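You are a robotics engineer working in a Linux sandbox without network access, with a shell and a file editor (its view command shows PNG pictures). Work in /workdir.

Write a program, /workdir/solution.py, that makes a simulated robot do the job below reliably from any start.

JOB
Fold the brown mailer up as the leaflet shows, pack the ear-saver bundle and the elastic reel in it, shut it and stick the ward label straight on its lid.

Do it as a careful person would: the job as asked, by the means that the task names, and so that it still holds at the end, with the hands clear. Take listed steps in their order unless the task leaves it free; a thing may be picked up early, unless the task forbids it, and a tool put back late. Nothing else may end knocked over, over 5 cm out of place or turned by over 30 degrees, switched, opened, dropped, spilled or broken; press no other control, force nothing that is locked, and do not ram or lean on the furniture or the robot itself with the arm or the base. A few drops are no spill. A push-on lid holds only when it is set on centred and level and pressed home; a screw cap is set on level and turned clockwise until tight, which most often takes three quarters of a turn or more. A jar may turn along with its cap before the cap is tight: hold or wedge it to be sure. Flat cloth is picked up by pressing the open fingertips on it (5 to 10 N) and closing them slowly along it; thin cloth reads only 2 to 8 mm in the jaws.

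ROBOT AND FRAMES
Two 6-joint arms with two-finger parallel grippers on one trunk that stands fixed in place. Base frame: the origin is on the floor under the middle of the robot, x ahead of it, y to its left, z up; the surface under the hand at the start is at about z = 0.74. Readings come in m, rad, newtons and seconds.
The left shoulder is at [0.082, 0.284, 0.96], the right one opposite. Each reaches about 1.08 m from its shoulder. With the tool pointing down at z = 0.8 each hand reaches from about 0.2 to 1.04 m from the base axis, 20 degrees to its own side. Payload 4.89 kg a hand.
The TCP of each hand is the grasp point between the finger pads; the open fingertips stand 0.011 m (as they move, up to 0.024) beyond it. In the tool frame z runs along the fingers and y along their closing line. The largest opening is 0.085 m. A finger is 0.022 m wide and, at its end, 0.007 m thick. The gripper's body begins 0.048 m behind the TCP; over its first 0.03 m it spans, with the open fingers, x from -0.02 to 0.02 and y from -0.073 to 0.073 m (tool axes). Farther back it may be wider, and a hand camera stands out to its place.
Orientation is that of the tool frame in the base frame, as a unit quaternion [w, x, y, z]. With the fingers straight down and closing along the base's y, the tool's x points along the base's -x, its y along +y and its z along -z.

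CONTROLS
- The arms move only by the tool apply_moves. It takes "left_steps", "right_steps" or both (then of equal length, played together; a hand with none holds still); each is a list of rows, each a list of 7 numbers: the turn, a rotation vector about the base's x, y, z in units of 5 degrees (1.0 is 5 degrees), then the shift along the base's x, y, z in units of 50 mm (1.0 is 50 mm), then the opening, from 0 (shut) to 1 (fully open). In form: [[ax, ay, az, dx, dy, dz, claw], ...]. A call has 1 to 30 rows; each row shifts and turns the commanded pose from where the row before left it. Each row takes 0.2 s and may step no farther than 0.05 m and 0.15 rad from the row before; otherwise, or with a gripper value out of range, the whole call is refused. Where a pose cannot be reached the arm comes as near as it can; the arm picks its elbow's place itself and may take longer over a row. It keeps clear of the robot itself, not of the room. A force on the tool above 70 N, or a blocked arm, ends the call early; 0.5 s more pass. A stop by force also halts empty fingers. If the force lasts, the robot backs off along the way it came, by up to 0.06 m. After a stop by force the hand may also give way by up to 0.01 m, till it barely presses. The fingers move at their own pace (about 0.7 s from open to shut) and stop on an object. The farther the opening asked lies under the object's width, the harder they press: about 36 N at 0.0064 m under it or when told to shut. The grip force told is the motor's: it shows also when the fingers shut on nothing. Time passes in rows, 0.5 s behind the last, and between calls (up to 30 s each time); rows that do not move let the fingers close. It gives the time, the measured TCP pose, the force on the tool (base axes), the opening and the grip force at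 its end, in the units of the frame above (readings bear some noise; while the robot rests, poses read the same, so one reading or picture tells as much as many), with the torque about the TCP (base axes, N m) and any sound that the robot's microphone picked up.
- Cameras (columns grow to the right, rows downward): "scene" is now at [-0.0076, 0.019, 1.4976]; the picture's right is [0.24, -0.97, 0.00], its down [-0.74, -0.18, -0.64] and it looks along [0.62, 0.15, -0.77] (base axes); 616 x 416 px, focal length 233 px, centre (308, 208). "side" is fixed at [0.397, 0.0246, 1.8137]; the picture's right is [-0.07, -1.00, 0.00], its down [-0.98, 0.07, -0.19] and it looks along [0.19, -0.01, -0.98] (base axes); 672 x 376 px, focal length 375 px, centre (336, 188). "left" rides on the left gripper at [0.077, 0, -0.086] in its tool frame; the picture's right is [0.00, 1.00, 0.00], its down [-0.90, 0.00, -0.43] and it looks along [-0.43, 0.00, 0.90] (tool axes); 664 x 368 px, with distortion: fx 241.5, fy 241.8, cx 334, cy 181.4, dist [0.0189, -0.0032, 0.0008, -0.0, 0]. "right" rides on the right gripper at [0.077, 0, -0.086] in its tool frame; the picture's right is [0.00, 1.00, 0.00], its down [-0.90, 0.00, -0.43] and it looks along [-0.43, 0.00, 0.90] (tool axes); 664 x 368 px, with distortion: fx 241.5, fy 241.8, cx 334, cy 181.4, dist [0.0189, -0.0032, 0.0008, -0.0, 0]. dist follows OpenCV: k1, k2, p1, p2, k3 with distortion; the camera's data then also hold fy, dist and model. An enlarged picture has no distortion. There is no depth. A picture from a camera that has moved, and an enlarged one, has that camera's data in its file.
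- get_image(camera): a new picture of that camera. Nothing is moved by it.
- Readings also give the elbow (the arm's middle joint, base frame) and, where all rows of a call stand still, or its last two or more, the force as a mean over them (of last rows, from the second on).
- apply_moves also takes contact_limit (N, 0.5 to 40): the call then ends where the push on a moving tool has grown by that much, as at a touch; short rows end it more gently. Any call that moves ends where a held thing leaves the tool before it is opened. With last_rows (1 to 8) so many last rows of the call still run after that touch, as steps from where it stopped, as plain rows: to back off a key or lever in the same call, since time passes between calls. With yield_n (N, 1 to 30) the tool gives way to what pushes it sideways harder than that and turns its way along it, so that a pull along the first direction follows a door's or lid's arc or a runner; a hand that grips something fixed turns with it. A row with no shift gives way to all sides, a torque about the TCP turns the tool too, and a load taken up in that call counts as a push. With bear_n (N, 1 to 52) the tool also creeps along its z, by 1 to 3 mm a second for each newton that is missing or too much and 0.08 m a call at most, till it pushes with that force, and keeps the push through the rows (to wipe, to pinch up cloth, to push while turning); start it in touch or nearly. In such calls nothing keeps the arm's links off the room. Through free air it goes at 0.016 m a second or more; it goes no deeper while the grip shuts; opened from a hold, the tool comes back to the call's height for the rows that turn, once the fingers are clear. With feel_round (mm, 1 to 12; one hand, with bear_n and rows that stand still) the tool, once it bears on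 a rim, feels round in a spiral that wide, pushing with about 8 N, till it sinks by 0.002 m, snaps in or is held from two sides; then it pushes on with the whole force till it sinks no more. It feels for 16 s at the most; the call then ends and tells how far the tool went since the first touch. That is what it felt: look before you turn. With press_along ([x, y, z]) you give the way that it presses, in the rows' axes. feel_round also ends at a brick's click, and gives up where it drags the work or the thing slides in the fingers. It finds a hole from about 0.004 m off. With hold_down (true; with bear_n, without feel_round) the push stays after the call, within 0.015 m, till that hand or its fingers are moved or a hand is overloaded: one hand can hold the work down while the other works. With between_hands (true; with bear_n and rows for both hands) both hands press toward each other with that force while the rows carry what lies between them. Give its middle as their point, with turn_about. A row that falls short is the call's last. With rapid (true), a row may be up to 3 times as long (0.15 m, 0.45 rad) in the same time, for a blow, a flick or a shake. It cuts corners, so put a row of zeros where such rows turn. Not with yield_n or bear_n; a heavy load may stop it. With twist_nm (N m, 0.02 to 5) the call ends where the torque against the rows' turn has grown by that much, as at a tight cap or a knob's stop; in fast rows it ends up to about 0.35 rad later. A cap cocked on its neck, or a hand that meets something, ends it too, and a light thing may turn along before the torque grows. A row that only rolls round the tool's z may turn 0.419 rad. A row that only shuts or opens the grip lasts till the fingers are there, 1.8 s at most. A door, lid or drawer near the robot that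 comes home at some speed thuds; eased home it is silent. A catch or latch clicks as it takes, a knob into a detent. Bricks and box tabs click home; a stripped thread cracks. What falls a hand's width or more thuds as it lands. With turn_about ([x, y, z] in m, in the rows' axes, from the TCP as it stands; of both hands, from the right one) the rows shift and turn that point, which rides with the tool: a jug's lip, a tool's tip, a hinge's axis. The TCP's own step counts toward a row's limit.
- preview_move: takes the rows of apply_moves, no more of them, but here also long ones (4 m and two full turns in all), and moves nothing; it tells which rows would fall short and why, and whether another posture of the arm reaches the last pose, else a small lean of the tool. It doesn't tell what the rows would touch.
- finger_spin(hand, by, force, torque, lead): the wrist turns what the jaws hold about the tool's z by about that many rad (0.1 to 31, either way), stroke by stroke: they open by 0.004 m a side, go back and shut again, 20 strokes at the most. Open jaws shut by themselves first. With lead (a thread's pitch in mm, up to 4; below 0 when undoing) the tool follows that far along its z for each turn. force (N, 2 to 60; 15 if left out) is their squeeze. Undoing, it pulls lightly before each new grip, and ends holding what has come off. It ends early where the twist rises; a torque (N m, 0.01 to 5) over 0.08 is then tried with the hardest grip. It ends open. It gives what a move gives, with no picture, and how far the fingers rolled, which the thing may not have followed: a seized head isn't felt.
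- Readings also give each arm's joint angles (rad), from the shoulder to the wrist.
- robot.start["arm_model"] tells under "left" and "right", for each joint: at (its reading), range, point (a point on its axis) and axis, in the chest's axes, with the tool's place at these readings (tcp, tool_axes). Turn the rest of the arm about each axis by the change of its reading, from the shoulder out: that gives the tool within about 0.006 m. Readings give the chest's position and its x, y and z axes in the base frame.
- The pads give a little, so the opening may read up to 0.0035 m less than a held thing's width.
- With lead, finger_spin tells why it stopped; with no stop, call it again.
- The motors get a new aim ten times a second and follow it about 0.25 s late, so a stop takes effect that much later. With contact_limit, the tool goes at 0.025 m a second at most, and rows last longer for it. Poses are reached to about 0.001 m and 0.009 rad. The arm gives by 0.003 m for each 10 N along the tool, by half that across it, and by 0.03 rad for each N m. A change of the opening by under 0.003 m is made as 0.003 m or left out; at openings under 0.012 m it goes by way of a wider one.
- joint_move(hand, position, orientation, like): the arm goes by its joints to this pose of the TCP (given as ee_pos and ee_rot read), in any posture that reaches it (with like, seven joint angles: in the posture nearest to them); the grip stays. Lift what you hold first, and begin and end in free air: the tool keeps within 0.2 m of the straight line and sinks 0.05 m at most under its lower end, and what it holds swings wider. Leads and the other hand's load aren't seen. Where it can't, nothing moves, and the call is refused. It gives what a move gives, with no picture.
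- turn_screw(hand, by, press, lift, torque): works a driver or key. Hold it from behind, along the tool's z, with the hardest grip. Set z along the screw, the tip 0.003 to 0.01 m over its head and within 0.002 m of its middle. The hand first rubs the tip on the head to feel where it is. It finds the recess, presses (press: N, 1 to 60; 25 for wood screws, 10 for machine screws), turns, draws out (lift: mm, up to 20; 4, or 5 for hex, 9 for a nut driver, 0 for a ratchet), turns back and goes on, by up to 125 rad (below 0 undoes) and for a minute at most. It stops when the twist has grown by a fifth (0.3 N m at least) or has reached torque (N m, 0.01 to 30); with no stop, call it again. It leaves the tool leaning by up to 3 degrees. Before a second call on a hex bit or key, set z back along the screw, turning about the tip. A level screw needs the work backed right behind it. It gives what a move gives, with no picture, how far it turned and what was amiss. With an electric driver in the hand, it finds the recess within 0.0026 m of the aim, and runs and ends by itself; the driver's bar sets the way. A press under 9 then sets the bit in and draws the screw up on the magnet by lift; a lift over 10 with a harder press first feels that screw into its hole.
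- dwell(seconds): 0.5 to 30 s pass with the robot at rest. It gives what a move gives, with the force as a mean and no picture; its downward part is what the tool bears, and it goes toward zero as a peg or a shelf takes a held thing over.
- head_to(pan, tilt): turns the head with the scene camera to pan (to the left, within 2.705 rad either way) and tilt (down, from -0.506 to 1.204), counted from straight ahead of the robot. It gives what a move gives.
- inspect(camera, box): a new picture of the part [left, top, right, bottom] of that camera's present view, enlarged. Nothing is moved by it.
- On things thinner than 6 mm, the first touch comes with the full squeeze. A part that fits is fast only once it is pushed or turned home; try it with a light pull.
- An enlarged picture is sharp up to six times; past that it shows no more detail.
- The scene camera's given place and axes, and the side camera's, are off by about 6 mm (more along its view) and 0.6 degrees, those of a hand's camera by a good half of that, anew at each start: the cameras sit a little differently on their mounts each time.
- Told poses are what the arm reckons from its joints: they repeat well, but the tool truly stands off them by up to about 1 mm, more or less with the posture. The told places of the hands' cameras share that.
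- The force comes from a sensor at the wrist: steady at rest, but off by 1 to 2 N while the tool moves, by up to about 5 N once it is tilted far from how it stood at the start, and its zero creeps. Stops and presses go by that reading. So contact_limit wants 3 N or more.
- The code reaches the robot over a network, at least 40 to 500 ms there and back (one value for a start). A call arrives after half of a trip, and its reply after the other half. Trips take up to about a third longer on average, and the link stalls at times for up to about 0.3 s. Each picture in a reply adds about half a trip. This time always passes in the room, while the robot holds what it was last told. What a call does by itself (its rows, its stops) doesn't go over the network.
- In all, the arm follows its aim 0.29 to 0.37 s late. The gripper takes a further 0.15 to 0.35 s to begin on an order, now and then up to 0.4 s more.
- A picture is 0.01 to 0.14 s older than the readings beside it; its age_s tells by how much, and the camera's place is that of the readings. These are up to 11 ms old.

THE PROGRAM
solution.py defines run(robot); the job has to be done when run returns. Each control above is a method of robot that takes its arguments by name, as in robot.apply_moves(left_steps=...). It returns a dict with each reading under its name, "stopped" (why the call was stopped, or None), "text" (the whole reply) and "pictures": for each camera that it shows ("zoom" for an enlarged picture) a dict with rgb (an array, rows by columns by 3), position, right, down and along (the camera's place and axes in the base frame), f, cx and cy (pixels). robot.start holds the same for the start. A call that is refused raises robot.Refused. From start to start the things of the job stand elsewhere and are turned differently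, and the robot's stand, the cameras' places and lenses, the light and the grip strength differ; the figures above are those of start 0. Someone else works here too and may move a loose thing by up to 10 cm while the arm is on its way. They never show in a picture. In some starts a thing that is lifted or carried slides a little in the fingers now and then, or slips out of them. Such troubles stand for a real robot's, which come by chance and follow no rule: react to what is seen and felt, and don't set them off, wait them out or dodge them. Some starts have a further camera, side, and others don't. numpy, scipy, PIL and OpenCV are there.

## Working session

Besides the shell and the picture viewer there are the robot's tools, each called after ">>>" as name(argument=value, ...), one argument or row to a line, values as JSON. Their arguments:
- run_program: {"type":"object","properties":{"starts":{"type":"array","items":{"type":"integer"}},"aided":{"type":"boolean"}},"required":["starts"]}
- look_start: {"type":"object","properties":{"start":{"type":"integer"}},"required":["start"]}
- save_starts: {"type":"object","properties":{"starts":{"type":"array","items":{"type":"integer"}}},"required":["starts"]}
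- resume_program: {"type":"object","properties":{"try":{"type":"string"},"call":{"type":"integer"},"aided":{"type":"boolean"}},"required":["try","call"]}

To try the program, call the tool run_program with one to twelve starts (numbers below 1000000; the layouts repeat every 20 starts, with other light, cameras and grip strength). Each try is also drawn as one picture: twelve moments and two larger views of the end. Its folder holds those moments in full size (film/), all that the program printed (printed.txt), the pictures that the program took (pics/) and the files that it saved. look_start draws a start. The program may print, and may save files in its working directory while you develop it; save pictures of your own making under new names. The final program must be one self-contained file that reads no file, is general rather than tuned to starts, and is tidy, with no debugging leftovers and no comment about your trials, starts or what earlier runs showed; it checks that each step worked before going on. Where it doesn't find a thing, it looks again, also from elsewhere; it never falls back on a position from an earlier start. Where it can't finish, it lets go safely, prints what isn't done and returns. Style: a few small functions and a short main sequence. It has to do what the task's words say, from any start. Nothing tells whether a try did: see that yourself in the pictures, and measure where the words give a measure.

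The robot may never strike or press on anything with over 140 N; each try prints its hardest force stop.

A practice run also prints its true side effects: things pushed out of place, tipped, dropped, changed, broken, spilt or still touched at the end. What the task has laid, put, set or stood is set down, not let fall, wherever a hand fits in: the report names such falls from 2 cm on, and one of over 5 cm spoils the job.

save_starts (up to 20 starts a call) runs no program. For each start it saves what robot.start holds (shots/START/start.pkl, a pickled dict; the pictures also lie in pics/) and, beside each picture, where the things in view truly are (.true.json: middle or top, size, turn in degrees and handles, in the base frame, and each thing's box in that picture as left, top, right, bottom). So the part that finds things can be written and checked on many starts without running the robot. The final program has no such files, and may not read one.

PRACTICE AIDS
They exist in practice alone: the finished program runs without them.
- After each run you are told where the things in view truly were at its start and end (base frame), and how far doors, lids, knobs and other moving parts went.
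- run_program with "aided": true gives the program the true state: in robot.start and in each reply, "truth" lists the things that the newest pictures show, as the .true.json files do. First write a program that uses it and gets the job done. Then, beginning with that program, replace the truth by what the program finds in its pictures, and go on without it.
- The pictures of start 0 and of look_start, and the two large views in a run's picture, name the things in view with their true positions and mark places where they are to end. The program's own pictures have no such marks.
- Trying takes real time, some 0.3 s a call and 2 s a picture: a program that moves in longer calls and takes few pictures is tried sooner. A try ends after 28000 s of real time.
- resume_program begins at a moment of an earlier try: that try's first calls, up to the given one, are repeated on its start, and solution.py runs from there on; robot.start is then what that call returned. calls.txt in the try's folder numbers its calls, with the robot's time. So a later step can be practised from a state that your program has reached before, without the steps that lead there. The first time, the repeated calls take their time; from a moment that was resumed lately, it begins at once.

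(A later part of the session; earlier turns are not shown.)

View /tmp/a.png

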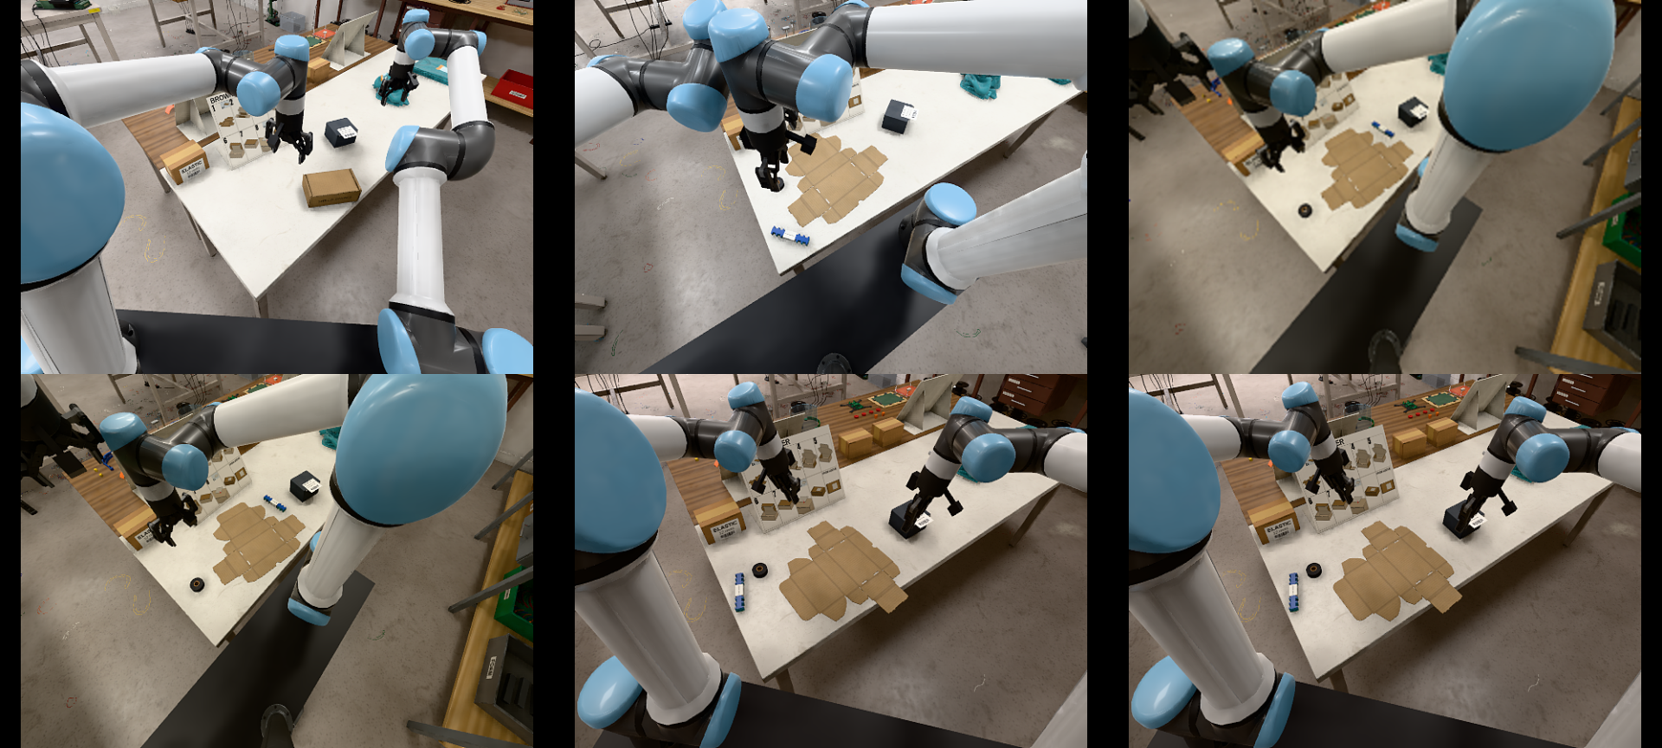

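```bash
cd /workdir/dev && wc -l p*.py w.py && cat p0_base.py
```

```text
  245 p0_base.py
  298 p1_view.py
  474 p2_moves.py
  189 p3_plan.py
  269 p4_bench.py
  185 p5_job.py
   82 w.py
 1742 total
"""Fold a roll-end mailer, pack it, shut it and label it, with two arms.

Lengths are in mm and angles in degrees. Most moves are written in the mailer's frame: the origin lies under
the middle of its floor, x runs to its right along the front wall, y toward the lid and z up from the table.
"""
import re
from collections import namedtuple

import cv2
import numpy as np
from scipy import ndimage, optimize
from scipy.spatial.transform import Rotation

LEFT, RIGHT = -1, 1
NAME = {LEFT: 'left', RIGHT: 'right'}
X, Y, Z = np.eye(3)
FRONT = -Y
TABLE = 740


class Failed(Exception):
    """A step did not work."""


# ---------------------------------------------------------------- geometry

def cos_sin(angle):
    return np.cos(np.radians(angle)), np.sin(np.radians(angle))


def unit(v):
    v = np.asarray(v, float)
    return v / np.linalg.norm(v, axis=-1, keepdims=True)


def turn(axis, angle):
    return Rotation.from_rotvec(np.multiply.outer(np.radians(angle), unit(axis))).as_matrix()


def wrap(angle, period=360):
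    return (angle + period / 2) % period - period / 2


def lean(x=0, y=0):
    """The direction from the fingertips to the wrist, leaning by these angles toward x and y."""
    return unit([np.tan(np.radians(x)), np.tan(np.radians(y)), 1])


def finger_reach(width):
    """How far the fingertips stand beyond the TCP at this opening."""
    return np.sqrt(57.5 ** 2 - (width / 2 - 5.7) ** 2) - 33.2


class Pose(namedtuple('Pose', 'p R width')):
    """The TCP's place, the tool's axes and the opening of a hand."""

    def by(self, x=0, y=0, z=0, width=None):
        return Pose(self.p + (x, y, z), self.R, self.width if width is None else width)

    def above(self, height, width=None):
        return self.by(z=max(0, height - self.tip[2]), width=width)

    @property
    def tip(self):
        return self.p + self.R[..., 2] * finger_reach(self.width)


def tip_at(point, up, camera, width=0, finger=None):
    """The pose with the fingertips' middle at point, the wrist toward up and the camera toward camera.

    With finger, a direction, point is the inner edge of the fingertip on that side."""
    z = -unit(up)
    x = unit(camera - z * np.dot(camera, z))
    y = np.cross(z, x)
    aside = 0 if finger is None else np.sign(y @ finger) * width / 2
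    return Pose(np.asarray(point, float) - z * finger_reach(width) - y * aside, np.c_[x, y, z], width)


def touching(point, normal, up, camera=FRONT, gap=0):
    """The pose with the shut fingertips against a face that has this point and normal."""
    R = tip_at(point, up, camera).R
    return tip_at(point + normal * (np.abs(normal @ R[:, :2]) @ (11, 6.5) + gap), up, camera)


class Frame:
    """A place and a turn on the table."""

    def __init__(self, x, y, yaw):
        self.origin, self.yaw, self.R = np.array([x, y, TABLE], float), yaw, turn(Z, yaw)

    @property
    def place(self):
        return np.array([*self.origin[:2], self.yaw])

    def to_base(self, points):
        return self.origin + np.asarray(points, float) @ self.R.T

    def from_base(self, points):
        return (points - self.origin) @ self.R

    def pose_to_base(self, pose):
        return Pose(self.to_base(pose.p), self.R @ pose.R, pose.width)

    def pose_from_base(self, pose):
        return Pose(self.from_base(pose.p), self.R.T @ pose.R, pose.width)


# ---------------------------------------------------------------- the arms

UPPER_ARM, FOREARM, WRIST_ASIDE, WRIST_LINK, WRIST_TO_TCP = 425, 392, 134, 100, 242
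Posture = namedtuple('Posture', 'balls radii span roll')


def posture(hand, shoulder, p, R):
    """The arm for TCP poses in the base frame: balls that cover it, the span from its shoulder to its
    wrist and the angle of its last joint."""
    z = R[..., 2]
    wrist = p - WRIST_TO_TCP * z
    flat = (wrist - shoulder)[..., :2]
    aside = np.arcsin(np.minimum(1, WRIST_ASIDE / np.linalg.norm(flat, axis=-1)))
    pan = np.arctan2(flat[..., 1], flat[..., 0]) - hand * aside
    out = np.stack([np.cos(pan), np.sin(pan), 0 * pan], -1)
    inward = hand * np.cross(Z, out)
    link = unit(np.cross(z, np.cross(Z, out)))
    end = wrist - WRIST_LINK * link - WRIST_ASIDE * inward
    span = np.linalg.norm(end - shoulder, axis=-1)
    along = unit(end - shoulder)
    part = np.clip((UPPER_ARM ** 2 - FOREARM ** 2 + span ** 2) / (2 * span), -UPPER_ARM, UPPER_ARM)[..., None]
    elbow = shoulder + part * along + np.sqrt(UPPER_ARM ** 2 - part ** 2) * np.cross(along, np.cross(Z, out))
    roll = np.degrees(np.arctan2(-(R[..., 1] * link).sum(-1), -(R[..., 0] * link).sum(-1)))
    rods = [(p - 30 * z - 42 * R[..., 1], p - 30 * z + 42 * R[..., 1], 3, 20),
            (p - 64 * z - 45 * R[..., 1], p - 64 * z + 45 * R[..., 1], 2, 22),
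            (p - 96 * z + 80 * R[..., 0], p, 1, 28),
            (p - 105 * z, wrist - 25 * z, 4, 42),
            (end + WRIST_ASIDE * inward - 25 * link, end - 20 * inward, 3, 45),
            (end, elbow, 7, 45),
            (elbow + 138 * inward, shoulder + 138 * inward, 7, 62),
            (shoulder + 0 * p, shoulder - 120 * Z + 0 * p, 2, 70)]
    balls = [a + (b - a) * t for a, b, n, _ in rods for t in np.linspace(0, 1, n)]
    return Posture(np.stack(balls, -2).astype('f'), np.array([r for *_, n, r in rods for _ in range(n)], 'f'), span, roll)


def gap_between(balls, radii, others, other_radii):
    squares = (balls ** 2).sum(-1)[..., None] + (others ** 2).sum(-1)[..., None, :] - 2 * balls @ np.swapaxes(others, -1, -2)
    return (np.sqrt(np.abs(squares)) - (radii[:, None] + other_radii)).min((-2, -1))


class Arms:
    """Moves the hands through poses given in the present frame."""

    def __init__(self, robot):
        self.robot, self.reply, self.clicks = robot, robot.start, 0
        self.frame = Frame(0, 0, 0)
        chest = np.array(robot.start['chest position'])
        self.shoulder = {h: (chest + robot.start['arm_model'][NAME[h]]['point'][0]) * 1000 for h in NAME}
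        self.aims = {h: self.measured(h) for h in NAME}

    def measured(self, hand):
        w, x, y, z = self.reply[NAME[hand] + '_ee_rot']
        return Pose(np.array(self.reply[NAME[hand] + '_ee_pos']) * 1000, Rotation.from_quat([x, y, z, w]).as_matrix(),
                    float(np.clip(self.reply[NAME[hand] + '_width'] * 1000, 0, 85)))

    def aim(self, hand):
        return self.frame.pose_from_base(self.aims[hand])

    def force(self, hand):
        return np.array(self.reply.get(NAME[hand] + '_mean force', self.reply[NAME[hand] + '_force'])) @ self.frame.R

    def roll(self, hand, pose):
        pose = self.frame.pose_to_base(pose)
        return posture(hand, self.shoulder[hand], pose.p, pose.R).roll

    def settle(self, hand):
        self.aims[hand] = self.measured(hand)._replace(width=self.aims[hand].width)

    def wait(self, seconds):
        self.reply = self.robot.dwell(seconds=seconds)

    def rows(self, hand, path):
        return [[*map(float, Rotation.from_matrix(b.R @ a.R.T).as_rotvec(degrees=True) / 5),
                 *map(float, (b.p - a.p) / 50), float(b.width / 85)] for a, b in zip([self.aims[hand]] + path, path)]

    def interpolate(self, ways, step):
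        """Equally long paths from the hands' aims through their poses, by at most step a row."""
        paths = {h: [self.aims[h]] for h in ways}
        for hand, path in paths.items():
            for b in ways[hand]:
                a = path[-1]
                spin = Rotation.from_matrix(b.R @ a.R.T).as_rotvec()
                count = np.ceil(max(0.1, np.linalg.norm(b.p - a.p) / step, np.linalg.norm(spin) / 0.14) - 1e-6)
                path += [Pose(a.p + (b.p - a.p) * t, Rotation.from_rotvec(spin * t).as_matrix() @ a.R, b.width)
                         for t in np.arange(1, count + 1) / count]
        count = max(map(len, paths.values()))
        return {h: path[1:] + path[-1:] * (count - len(path)) for h, path in paths.items()}

    def play(self, paths, **options):
        """Runs the paths. Returns whether a touch ended them early."""
        while any(paths.values()):
            part = {h: path[:30] for h, path in paths.items()}
            self.reply = self.robot.apply_moves(**{NAME[h] + '_steps': self.rows(h, part[h]) for h in part}, **options)
            self.clicks += sum(line.count('click') for line in self.reply['text'].splitlines() if 'heard' in line)
            self.aims.update({h: part[h][-1] for h in part})
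            stopped = self.reply['stopped'] or ''
            if not stopped and all(np.linalg.norm(self.measured(h).p - self.aims[h].p) < 30 for h in part):
                paths = {h: path[30:] for h, path in paths.items()}
                continue
            row = int(re.search(r'row (\d+)|$', stopped)[1] or 1)
            rest = {h: paths.get(h, [])[row:] or [self.aims[h]] for h in NAME}
            for hand in NAME if stopped else part:
                self.settle(hand)
            if 'left the tool' in stopped:
                paths = self.interpolate(rest, 45)
            elif 'contact_limit' in options and stopped:
                return True
            else:
                raise Failed('an arm did not get there: ' + (stopped or 'out of reach'))
        return False

    def move_both(self, ways, step=45, **options):
        ways = {h: [self.frame.pose_to_base(pose) for pose in poses] for h, poses in ways.items()}
        return self.play(self.interpolate(ways, step), **options)

    def move(self, hand, poses, step=45, **options):
        return self.move_both({hand: poses}, step, **options)

    def fly_both(self, ways, step=45):
        """A move through free air, after which the hands' aims are where they stand."""
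        self.move_both(ways, step)
        for hand in ways:
            self.settle(hand)

    def fly(self, hand, poses, step=45):
        self.fly_both({hand: poses}, step)

    def travel(self, goals, height):
        """Hands rise to this height and go to their goals from above, without winding a wrist past its stop."""
        ways = {}
        for hand, goal in goals.items():
            start, over = self.aim(hand).above(height), goal.above(height)
            middle = tip_at((start.tip + over.tip) / 2, -start.R[:, 2] - over.R[:, 2], start.R[:, 0], goal.width)
            unwind = self.roll(hand, middle) - (self.roll(hand, start) + self.roll(hand, over)) / 2
            ways[hand] = [start, middle._replace(R=middle.R @ turn(Z, unwind)), over, goal]
        self.fly_both(ways)
```

```bash
cd /workdir/dev && cat p2_moves.py
```

```text
# ---------------------------------------------------------------- moves: holding and sliding

def watch(hand):
    """Where a hand waits and looks at the mailer."""
    return tip_at((hand * 200, -60, 220), Z, FRONT + 0.8 * hand * X, 85)


def withdraw(arms, *hands):
    arms.fly_both({h: [arms.aim(h).above(110), watch(h)] for h in hands})


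def press(arms, hand, point, up, force, camera=FRONT):
    """Presses the shut fingertips down on a point with this force and stays there."""
    pose = touching(point, Z, up, camera)
    arms.fly(hand, [arms.aim(hand).above(100), pose.by(z=70), pose.by(z=8)])
    before = arms.force(hand)
    arms.move(hand, [pose.by(z=-force / 3)], 6)
    felt = arms.force(hand) - before
    arms.move(hand, [arms.aim(hand).by(felt[0] / 3, felt[1] / 3, (felt[2] - force) / 2.6)], 5)


def pinch(arms, hand, pose):
    """Shuts the fingers on a wall and presses it down on the table."""
    arms.move(hand, [pose.by(width=w) for w in (3, 0, 0)])
    arms.move(hand, [pose.by(z=-5.5, width=0)], 4)


def unpinch(arms, hand):
    pose = arms.aim(hand)
    arms.move(hand, [pose.by(z=5, width=26)] * 2)
    arms.fly(hand, [Pose(pose.p - 70 * pose.R[:, 2], pose.R, 26), watch(hand)])


def over_grip(hand, grips, toward_robot):
    outward = unit(np.subtract(grips[hand], grips[-hand]))
    return touching(grips[hand], Z, Z + 0.3 * outward, toward_robot + outward)


def slide(arms, hand, way):
    """Slides the mailer through these places by its front wall."""
    pinch_front(arms, hand)
    poses = {hand: arms.aim(hand).by(z=5.5), -hand: arms.aim(-hand)}
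    arms.move(hand, [poses[hand]], 5)
    for a, b in zip(way, way[1:]):
        frames = [Frame(*place) for place in np.linspace(a, b, 8)[1:]]
        arms.move_both({h: [arms.frame.pose_from_base(f.pose_to_base(poses[h])) for f in frames] for h in NAME})
        arms.frame = frames[-1]
    unpinch(arms, hand)


def drag(arms, grips, toward_robot, pivot, shift, angle):
    """Drags the mailer under both hands' fingertips, which overshoot because they creep over the card."""
    poses = {h: over_grip(h, grips, toward_robot) for h in NAME}
    arms.fly_both({h: [poses[h].above(110), poses[h].by(z=7)] for h in NAME})
    arms.move_both({h: [poses[h].by(z=-5.5)] for h in NAME}, 5)
    parts = 1.35 * np.arange(1, 6) / 5
    arms.move_both({h: [poses[h].by(*(pivot + turn(Z, angle * t) @ (grips[h] - pivot) + shift * t - grips[h] - 5.5 * Z))
                        for t in parts] for h in NAME})
    arms.fly_both({h: [arms.aim(h).by(z=60), arms.aim(h).above(240, 85)] for h in NAME})


# ---------------------------------------------------------------- moves: front and back wall

def notch_pose(hand, angle, back, height=-1.5):
    """The shut fingertips in the thumb notch, with floor and front wall tipped up about the back crease."""
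    c, s = cos_sin(angle)
    up = np.array([0, s, c])
    return tip_at((0, 56.5, 1.5) + (178.5 + back) * np.array([0, -c, s]) + (height - 1.5) * up, up, hand * X)


def wedge_up(arms, hand):
    """Jams the fingertips in the thumb notch and lifts it, so that the front edge stays off the table."""
    arms.fly(hand, [notch_pose(hand, 0, 10, 60), notch_pose(hand, 0, 10, 7)])
    before = arms.force(hand)
    arms.move(hand, [notch_pose(hand, 0, back) for back in (10, 9.9, 3, -2)], 4)
    back = -2 - np.clip(10.5 + (arms.force(hand) - before)[1], -6, 10.5) / 3.3
    arms.move(hand, [notch_pose(hand, 0, back)], 4)
    arms.move(hand, [notch_pose(hand, a, back - 1.5 * min(1, a / 20)) for a in range(1, 38, 2)])
    arms.move(hand, [notch_pose(hand, a, back - 1) for a in (30, 23, 16)], 20)
    clear = notch_pose(hand, 16, 15, 0)
    arms.fly(hand, [clear, clear.by(y=-25, z=10)], 20)


def under_front(hand, floor, wall, depth=20, gap=0):
    """One open finger under the front wall, with the floor and the wall at these angles to the table."""
    (cf, sf), (cw, sw), (ct, st) = cos_sin(floor), cos_sin(wall), cos_sin(np.clip(88 - wall, 0, 25))
    up = np.array([0, -st, ct])
    along = 62.8 - depth * (wall > 88)
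    point = np.array([hand * 50, 56.5 - 113 * cf - along * cw - 1.5 * sw, 1.5 + 113 * sf + along * sw - 1.5 * cw])
    point -= up * depth * (wall <= 88) + gap * np.array([0, ct, st])
    return tip_at(point + up * max(0, 2.5 - point[2]) / ct, up, hand * X, 60, FRONT)


def scoop(arms, hand):
    """Slides a finger under the front edge and heaves it up until the back crease gives."""
    def at(inward, z=1.8):
        return tip_at((hand * 50, -119.3 + inward, z), lean(0, -25), hand * X, 60, FRONT)

    arms.fly(hand, [at(-25, 40), at(-9, 10)])
    before = arms.force(hand)
    arms.move(hand, [at(-8), at(0)], 5)
    for inward in (3, 5.5, 8, 11):
        arms.move(hand, [at(inward)], 5)
        push = (before - arms.force(hand))[1]
        if push > 4:
            break
    inward -= push / 2.7
    first, depth, preload = max(1, 0.9 + 0.7 * inward), np.clip(inward / 0.42, 0, 20), 2 * (push > 4)
    arms.move(hand, [under_front(hand, a, a, np.interp(a, (20, 38), (depth, 20)), np.interp(a, (20, 38), (-preload, 0)))
                     for a in (first, first + 2, 13, 20, 29, 38, 48, 58)], 12)
    arms.move(hand, [under_front(hand, a, a) for a in (46, 34, 22, 12)], 30)


def fold_front(arms, hand):
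    """Folds the front wall up. The other hand is left pressing the floor."""
    def on_floor(angle, z=0):
        c, s = cos_sin(angle)
        return tip_at((-hand * 28, 67.5 - 52 * c + 1.5 * s, 5.2 + 52 * s + z), lean(-hand * 20, -5), FRONT)

    def at_wall(angle, gap=0):
        return under_front(hand, 0, angle, np.interp(angle, (50, 80), (20, 15)), gap)

    press(arms, -hand, (-hand * 55, 100, 3), lean(-hand * 22, 5), 32)
    wedge_up(arms, hand)
    scoop(arms, hand)
    arms.fly(-hand, [arms.aim(-hand).above(50), on_floor(50, 10), on_floor(40)])
    arms.move(-hand, [on_floor(a) for a in (30, 20, 12)], 8)
    arms.move_both({-hand: [on_floor(a, z) for a, z in ((9, -1), (6, -3), (3, -6), (0, -9), (0, -13), (0, -17))],
                    hand: [under_front(hand, *a) for a in ((9, 13), (6, 16), (3, 20), (0, 25), (0, 28), (0, 31))]}, 10)
    arms.move(hand, [at_wall(a) for a in (42, 54, 66, 78, 88, 100, 112, 124, 132, 139)], 12)
    clear = at_wall(62, 6)
    arms.fly(hand, [at_wall(a) for a in (124, 108, 92, 78, 62)] + [clear, clear.by(y=-10, z=70)], 20)
    arms.fly(hand, [watch(hand)])


def behind_lid(hand, angle, x=70, outward=45, radius=180, backward=0):
    """The shut fingertips behind back wall and lid, which stand at this angle."""
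    c, s = cos_sin(angle)
    gap = 11 * s + 32 * max(c, 0) + 4 * max(-c, 0) + 1.5
    return tip_at((hand * x, 56.5 + radius * c + gap * s, max(7, 1.5 + radius * s - gap * c)),
                  lean(hand * outward, backward), FRONT)


def fold_back(arms, hand):
    """Lifts the lid from below and holds the back wall far over, so that it springs back to upright."""
    def at(angle):
        return behind_lid(hand, angle, np.interp(angle, (130, 145), (70, 45)), np.interp(angle, (130, 145), (45, 28)),
                          np.interp(angle, (88, 105, 125), (180, 110, 56)), np.interp(angle, (70, 95), (0, 15)))

    press(arms, -hand, (-hand * 195, 0, 3), lean(-hand * 20), 38)
    arms.fly(hand, [arms.aim(hand).above(70), tip_at((hand * 170, 60, 140), lean(hand * 40), FRONT),
                    tip_at((hand * 175, 235, 110), lean(hand * 35), FRONT), behind_lid(hand, 12, 125).by(y=8, z=20)])
    arms.move(hand, [at(12).by(y=8)], 15)
    arms.move(hand, [at(a) for a in (22, 35, 45, 60, 75, 88, 105, 125, 135, 145, 156, 166)], 25)
    arms.wait(18)
    arms.fly(hand, [at(a) for a in (145, 130, 115, 100, 88)] + [behind_lid(hand, 84, 130, backward=10)], 40)
    arms.fly(hand, [tip_at((hand * 215, 70, 190), lean(hand * 35), FRONT), watch(hand)])
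    withdraw(arms, -hand)


# ---------------------------------------------------------------- moves: side walls

def pinch_front(arms, hand):
    """Gathers the leaning front wall upright between the fingers and holds it."""
    def at(y, z, width):
        return tip_at((hand * 45, y, z), lean(hand * 14), hand * X, width)

    arms.fly(hand, [at(-78, 30, 85).by(hand * 20, 0, 75), at(-78, 30, 85)])
    arms.move(hand, [at(-72, 30, 74), at(-66, 31, 60), at(-61, 32, 46), at(-58, 33, 32), at(-56.5, 34, 18)])
    pinch(arms, hand, at(-56.5, 34, 0))


def fold_ear(arms, hand, end):
    """Sweeps the ear at the front (-1) or back (1) into the box, far enough that it stays in."""
    def at(angle, gap=1.5):
        c, s = cos_sin(angle)
        up = (hand * 0.75, -end * 0.2 * max(0, angle - 60) / 95, 0.66)
        return touching((hand * (100 + 32 * c), end * (56.5 - 32 * s), 16), np.array([hand * s, end * c, 0]), up, gap=gap)

    start, clear = at(0, 17.5), at(90, 13.5)
    last = [start] if end < 0 else [start.by(hand * 32, 40, 8), start.by(-hand * 14, 38)]
    arms.fly(hand, [start.by(hand * 46, -end * 60, 25), start.by(hand * 46, 0, 15)] + last)
    arms.move(hand, [at(a) for a in (0, 10, 20, 32, 45, 60, 75, 90, 105, 119, 133, 147, 160)], 12)
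    arms.fly(hand, [at(130), at(105), clear, clear.by(hand * 35, 0, 40)], 25)


def fold_ears(arms, hand):
    arms.fly(hand, [tip_at((hand * 200, -60, 120), lean(hand * 45), FRONT)])
    fold_ear(arms, hand, -1)
    fold_ear(arms, hand, 1)


def raise_side(arms, hand, lift):
    """Gets under the side flap while the holding hand lifts the box, and stands the flap up."""
    def at(angle):
        c, s = cos_sin(angle)
        radius, gap = np.interp(angle, (0, 45), (118, 112)), np.interp(angle, (0, 30, 60, 90), (16, 16, 8, 7))
        return tip_at((hand * (103.3 + radius * c + gap * s), np.interp(angle, (10, 60), (-20, 0)),
                       max(5, 1.5 + radius * s - gap * c)), lean(hand * np.interp(angle, (20, 60), (42, 30))), FRONT)

    holding = arms.aim(-hand)
    arms.move_both({hand: [at(0).by(hand * 29, 0, 55), at(0).by(hand * 28)], -hand: [holding.by(z=lift)]}, 25)
    arms.move(hand, [at(0)], 10)
    arms.move_both({hand: [at(10), at(18)], -hand: [holding]}, 12)
    arms.move(hand, [at(a) for a in (30, 45, 60, 75, 90)], 22)


def roll_side(arms, hand):
    """Rolls the inner wall over the ears and levers its tabs into their slots. Ends astride the wall."""
    def inner(x, z, width=0, outward=0):
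        return tip_at((hand * x, 0, z), lean(hand * outward), FRONT, width, -hand * X)

    def lever(tilt, width, z=0):
        up = lean(-hand * tilt)
        return tip_at((hand * 104.9, 0, 46 + z) - 34 * up, up, FRONT, width, hand * X)

    def astride(z, width):
        return tip_at((hand * 100, 0, z), Z, FRONT, width)

    arms.move(hand, [inner(100, 112, 0, 25), inner(88, 107, 0, 18), inner(75, 96, 0, 10), inner(66, 82), inner(63, 66)], 10)
    arms.move(hand, [inner(63, 66, width) for width in (12, 24, 36, 48, 60, 72, 72)])
    arms.move(hand, [inner(63, 54, 72), inner(63, 46, 68)], 6)
    arms.move(hand, [inner(*a) for a in ((64, 43, 60), (66, 39, 52), (69, 35, 44), (74, 28, 34), (80, 21, 26), (84, 17, 22))]
              + [lever(0, 17, 2), lever(0, 13, 1), lever(0, 13)])
    before = arms.clicks
    for tilts in ((3, 6, 9), (11, 13), (15, 17), (19, 21)):
        arms.move(hand, [lever(tilt, 13) for tilt in tilts])
        if arms.clicks >= before + 2:
            break
    arms.move(hand, [lever(0.7 * tilts[-1], 16, 2), lever(0.35 * tilts[-1], 20, 8), lever(0, 24, 14), astride(40, 30),
                     astride(80, 30)])
    arms.move(hand, [astride(76, 0).by(-hand * 5)] * 2)
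    arms.move(hand, [astride(56, 0).by(-hand * 5)], 5)
    arms.move(hand, [astride(76, 0).by(-hand * 5), astride(76, 30), astride(76, 30)])


def take_over(arms, hand):
    """The hand that stands over its finished side wall holds the box by it, and the other lets go."""
    pose = tip_at((hand * 100, 0, 25), Z, FRONT, 30)
    arms.move(hand, [pose], 20)
    pinch(arms, hand, pose)
    unpinch(arms, -hand)


# ---------------------------------------------------------------- moves: packing

GRIPS = {'bundle': (26, 54, 10), 'reel': (54, 80, 6)}  # width, opening and height of the fingertips
PACKED = {'bundle': (0, -25, 0), 'reel': (0, 19, 0)}
PLAY = {'bundle': (8, 12, 10), 'reel': (45, 25, 90)}  # how far an item may lie from its place in the box


def grip_pose(item, place):
    """The open fingers round an item that lies at this place of the frame, with the camera along its x."""
    width, opening, height = GRIPS[item]
    return tip_at((*place[:2], height), Z, (*cos_sin(place[2]), 0), width).by(width=opening)


def packing_pose(item, hand, place):
    """The fingers shut on an item that lies at this place in the box, with the hand clear of the lid."""
    width, _, height = GRIPS[item]
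    camera = turn(Z, wrap(place[2], 180)) @ X * hand if item == 'bundle' else FRONT
    up = lean(0, np.interp(place[1], (-25, 19, 45), (6, -12, -22)))
    return tip_at((*place[:2], height + 4), up, camera, width).by(width=width - 8)


def carry_to_box(arms, hand, item):
    """Brings an item over the open box from the side, over the lid's top only if the lid is in the way."""
    over = packing_pose(item, hand, PACKED[item]).above(100).by(y=-12)
    beside = over.by(x=hand * 250, y=-37 - over.tip[1])
    way = np.linspace(arms.aim(hand).tip, beside.tip, 30)
    arms.travel({hand: beside}, 260 if (np.abs(way[:, :2] - (0, 70)) < (245, 100)).all(1).any() else 110)
    arms.fly(hand, [over.by(x=hand * 120, y=-37 - over.tip[1]), over], 30)


def take_in_box(arms, hand, item, place):
    """Takes hold of an item that lies out of place in the box, and lifts it a little."""
    pose = packing_pose(item, hand, place)
    astride = pose.by(width=pose.width + 26)
    arms.fly(hand, [astride.by(hand * 120, -30, 130), astride.by(y=-12, z=86), astride.by(z=30)])
    arms.move(hand, [astride], 5, contact_limit=6)
    pose = arms.aim(hand).by(width=pose.width)
    arms.move(hand, [pose] * 3 + [pose.by(z=22)], 15)


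def set_down(arms, hand, pose):
    """Lowers what the hand holds till it touches, and lets go of it."""
    arms.fly(hand, [pose.by(z=22)], 25)
    arms.move(hand, [pose.by(z=-3)], 5, contact_limit=4)
    pose = arms.aim(hand)
    arms.move(hand, [pose.by(width=pose.width + 18)] * 2)
    arms.fly(hand, [Pose(pose.p - 95 * pose.R[:, 2], pose.R, pose.width + 18)])


# ---------------------------------------------------------------- moves: the lid

def hold_front(arms, hand):
    def at(z):
        return tip_at((0, -56.5, z), lean(hand * 14), hand * X, 22)

    arms.fly(hand, [at(150).by(hand * 30, -20), at(85), at(36)])
    pinch(arms, hand, at(36))


def pinch_wing(arms, hand):
    """Sweeps a wing of the upright lid forward, and pinches it flat against the lid."""
    def finger(x, y, width=0):
        return tip_at((hand * (x + 6.3), y, 121), lean(hand * 55), hand * X, width, FRONT)

    def sweep(angle, gap=0):
        c, s = cos_sin(angle)
        return finger(92 + 38 * c + 1.5 * s, 63 - 38 * s + 1.5 * c + gap)

    arms.fly(hand, [sweep(0).by(hand * 70, -60, 60), sweep(0).by(hand * 55, 22, 15), sweep(0, 20)])
    arms.move(hand, [sweep(a) for a in (0, 12, 25, 38, 52, 66, 80)], 10)
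    arms.move(hand, [finger(100, 26, width) for width in (12, 24, 36, 46, 46)])
    arms.move(hand, [finger(*a) for a in ((92, 26, 46), (85, 27, 43), (78, 28, 40), (72, 31, 35), (67, 35, 28), (63, 40, 21),
                                          (61, 46, 14), (60, 50, 9), (60, 53, 4), (60, 54, 2), (60, 54, 2))])


def leave_wing(arms, hand):
    pose = arms.aim(hand)
    arms.move(hand, [pose.by(y=8 - width / 2, width=width) for width in (16, 30, 44)]
              + [pose.by(hand * 20, -16, 8, 48), pose.by(hand * 45, -16, 20, 48)])
    arms.fly(hand, [pose.by(hand * 100, -40, 55, 48), watch(hand)])


def fold_wings(arms, hand):
    """Folds both wings. The other hand is left holding the lid upright by its wing."""
    hold_front(arms, -hand)
    pinch_wing(arms, hand)
    unpinch(arms, -hand)
    pinch_wing(arms, -hand)
    arms.wait(3)
    leave_wing(arms, hand)


def over_tuck(hand, lid, tuck, slack=0):
    """The fingers astride the crease between lid and tuck flap, with the lid tipped forward by this angle."""
    (cl, sl), (ct, st), tilt = cos_sin(lid), cos_sin(lid + tuck), np.interp(lid, (20, 66), (0, 15))
    corner = np.array([0, 56.5 - 109.5 * sl, 63 + 109.5 * cl])
    finger = corner + 36 * np.array([0, -st, ct]) + 1.5 * np.array([0, ct, st])
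    width = ((corner - finger) @ (0, cl, sl) + 1.5) / cos_sin(lid - tilt)[0]
    return tip_at(finger, lean(hand * 8, -tilt), hand * X, width + slack, FRONT)


def fold_tuck(arms, hand):
    """Folds the tuck flap and keeps it folded, while the other hand lets go of the lid."""
    def finger(y, z, width=0):
        return tip_at((0, y, z), lean(hand * 8), hand * X, width, FRONT)

    def sweep(angle, gap=0):
        c, s = cos_sin(angle)
        return finger(63 - 40 * s + 1.5 * c + gap, 174 + 40 * c + 1.5 * s)

    arms.fly(hand, [tip_at((hand * 150, 0, 270), lean(hand * 20), hand * X), sweep(0, 20).by(z=50), sweep(0, 20)])
    arms.move(hand, [sweep(a) for a in (0, 12, 25, 38, 52, 66, 78)], 10)
    arms.move(hand, [finger(23, 184, width) for width in (12, 24, 36, 48, 48)])
    arms.move(hand, [over_tuck(hand, *a) for a in ((0, 88, 10), (0, 98, 7), (1, 106, 4), (3, 112, 0))], 6)
    leave_wing(arms, -hand)


def shut_lid(arms, hand):
    """Guides the tuck flap in behind the front wall, and pushes the lid down with the rear finger."""
    press(arms, -hand, (-hand * 109, 5, 63.5), lean(-hand * 14), 19, -hand * X)
    arms.move(hand, [over_tuck(hand, a, np.interp(a, (0, 50), (112, 117))) for a in (8, 16, 24, 32, 40, 48, 55, 61, 66)], 10)
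    pose = arms.aim(hand)
    rear = pose.tip + pose.R[:, 1] * np.sign(pose.R[1, 1]) * pose.width / 2
    arms.move(hand, [tip_at(rear - sink * Z, lean(hand * 8, -tilt), hand * X, width, Y) for sink, tilt, width in
                     ((0, 12, 60), (1, 8, 66), (2, 4, 72), (4, 0, 78), (8, 0, 80), (12, 0, 80), (16, 0, 80), (20, 0, 80))])
    arms.fly(hand, [arms.aim(hand).above(100)])


def press_lid_home(arms, hand):
    press(arms, hand, (0, -38, 63), lean(hand * 8), 8, hand * X)
    arms.wait(3)
    withdraw(arms, LEFT, RIGHT)


# ---------------------------------------------------------------- moves: the label

def on_label(side, pitch, width=0):
    """The fingers on the label's free corner at this side, seen from the label's middle."""
    c, s = cos_sin(pitch)
    return tip_at((side * 27, -11.5 - 9 * c, 9 * s), (0, -c, s), side * X, width)


def before_feeder(side):
    return tip_at((0, -108, 190), lean(0, -15), side * X, 70)


def peel_label(arms, hand, side):
    """Pinches the label's overhanging corner and peels it off the feeder."""
    def at(pitch, width=0):
        return on_label(side, pitch, width).by(*LABEL_ON_FEEDER)

    arms.fly(hand, [at(24, 24).by(0, -50, 30), at(24, 24).by(0, -30, -3)])
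    arms.move(hand, [at(24, 24).by(z=-3)], 8)
    arms.move(hand, [at(24, width) for width in (12, 0, 0, 0)])
    arms.move(hand, [at(45), at(60)] + [at(60).by(-0.4 * side * k, 0.3 * k, k) for k in (6, 15, 25, 35, 50, 65, 80)], 4)
    arms.move(hand, [at(30).by(-27 * side, -20, 100)], 10)


def over_lid(side, height):
    return on_label(side, 30).by(*LABEL_ON_LID + (0, 0.1 * height, 1 + height))


def over_label(hand):
    """Where a hand looks down on the label's place."""
    return tip_at(LABEL_ON_LID + (hand * 60, 10, 115), lean(hand * 12), -hand * X, 85)


def lay_label(arms, hand, side, off=(0, 0, 0)):
    """Lays the label on the lid, allowing for how far it is off (x, y, turn) in the fingers. The other hand
    presses it there while the fingers open and leave."""
    def at(height):
        pose, back = over_lid(side, height), turn(Z, -off[2])
        return Pose(LABEL_ON_LID + back @ (pose.p - LABEL_ON_LID - (*off[:2], 0)), back @ pose.R, 0)

    arms.fly(hand, [at(55)])
    arms.move(hand, [at(height) for height in (40, 22, 12, 5, 0)], 5)
    press(arms, -hand, LABEL_ON_LID + (-side * 8, 14, 0), lean(-hand * 20), 14, hand * X)
    pose = arms.aim(hand)
    upward = pose.R[:, 1] * np.sign(pose.R[2, 1])
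    arms.move(hand, [pose.by(*upward * width / 2, width) for width in (8, 16, 16)])
    arms.move(hand, [arms.aim(hand).by(0, -30, 8)], 5)
    arms.fly(hand, [arms.aim(hand).by(hand * 60, -30, 70), watch(hand)])


def press_label(arms, hand):
    """Presses the label down all over."""
    for x, y in ((-25, 23), (0, 23), (25, 23), (25, 0), (0, 0), (-25, 0), (-25, -23), (0, -23), (25, -23)):
        pose = tip_at(LABEL_ON_LID + (x, y, 0), Z, -hand * X)
        arms.move(hand, [arms.aim(hand).above(74), pose.by(z=10), pose.by(z=3), pose.by(z=-4), pose.by(z=-4)], 15)
    arms.fly(hand, [arms.aim(hand).above(110), over_label(hand)])


# ---------------------------------------------------------------- moves: whole stages

def calibration_poses():
    return [{h: tip_at((h * x, y, z), Z, FRONT + h * outward * X, 85) for h in NAME}
            for x, y, z, outward in ((190, 40, 270, -0.5), (150, 0, 150, 5), (200, -60, 220, 0.8))]


def wall_moves(arms, hand):
    for poses in calibration_poses():
        arms.fly_both({h: [pose] for h, pose in poses.items()})
    fold_front(arms, hand)
    fold_back(arms, -hand)


def side_moves(arms, first):
    pinch_front(arms, -first)
    for hand in (first, -first):
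        fold_ears(arms, hand)
        raise_side(arms, hand, 45 if hand == first else 30)
        roll_side(arms, hand)
        if hand == first:
            take_over(arms, hand)


def closing_moves(arms, option):
    hand, (label_hand, side), packer = option
    for item in ITEMS:
        take_in_box(arms, packer, item, PACKED[item])
    withdraw(arms, packer)
    fold_wings(arms, hand)
    fold_tuck(arms, hand)
    shut_lid(arms, hand)
    press_lid_home(arms, hand)
    arms.fly_both({label_hand: [over_lid(side, 55)], -label_hand: [over_label(-label_hand)]})
    lay_label(arms, label_hand, side)
    press_label(arms, -label_hand)
```

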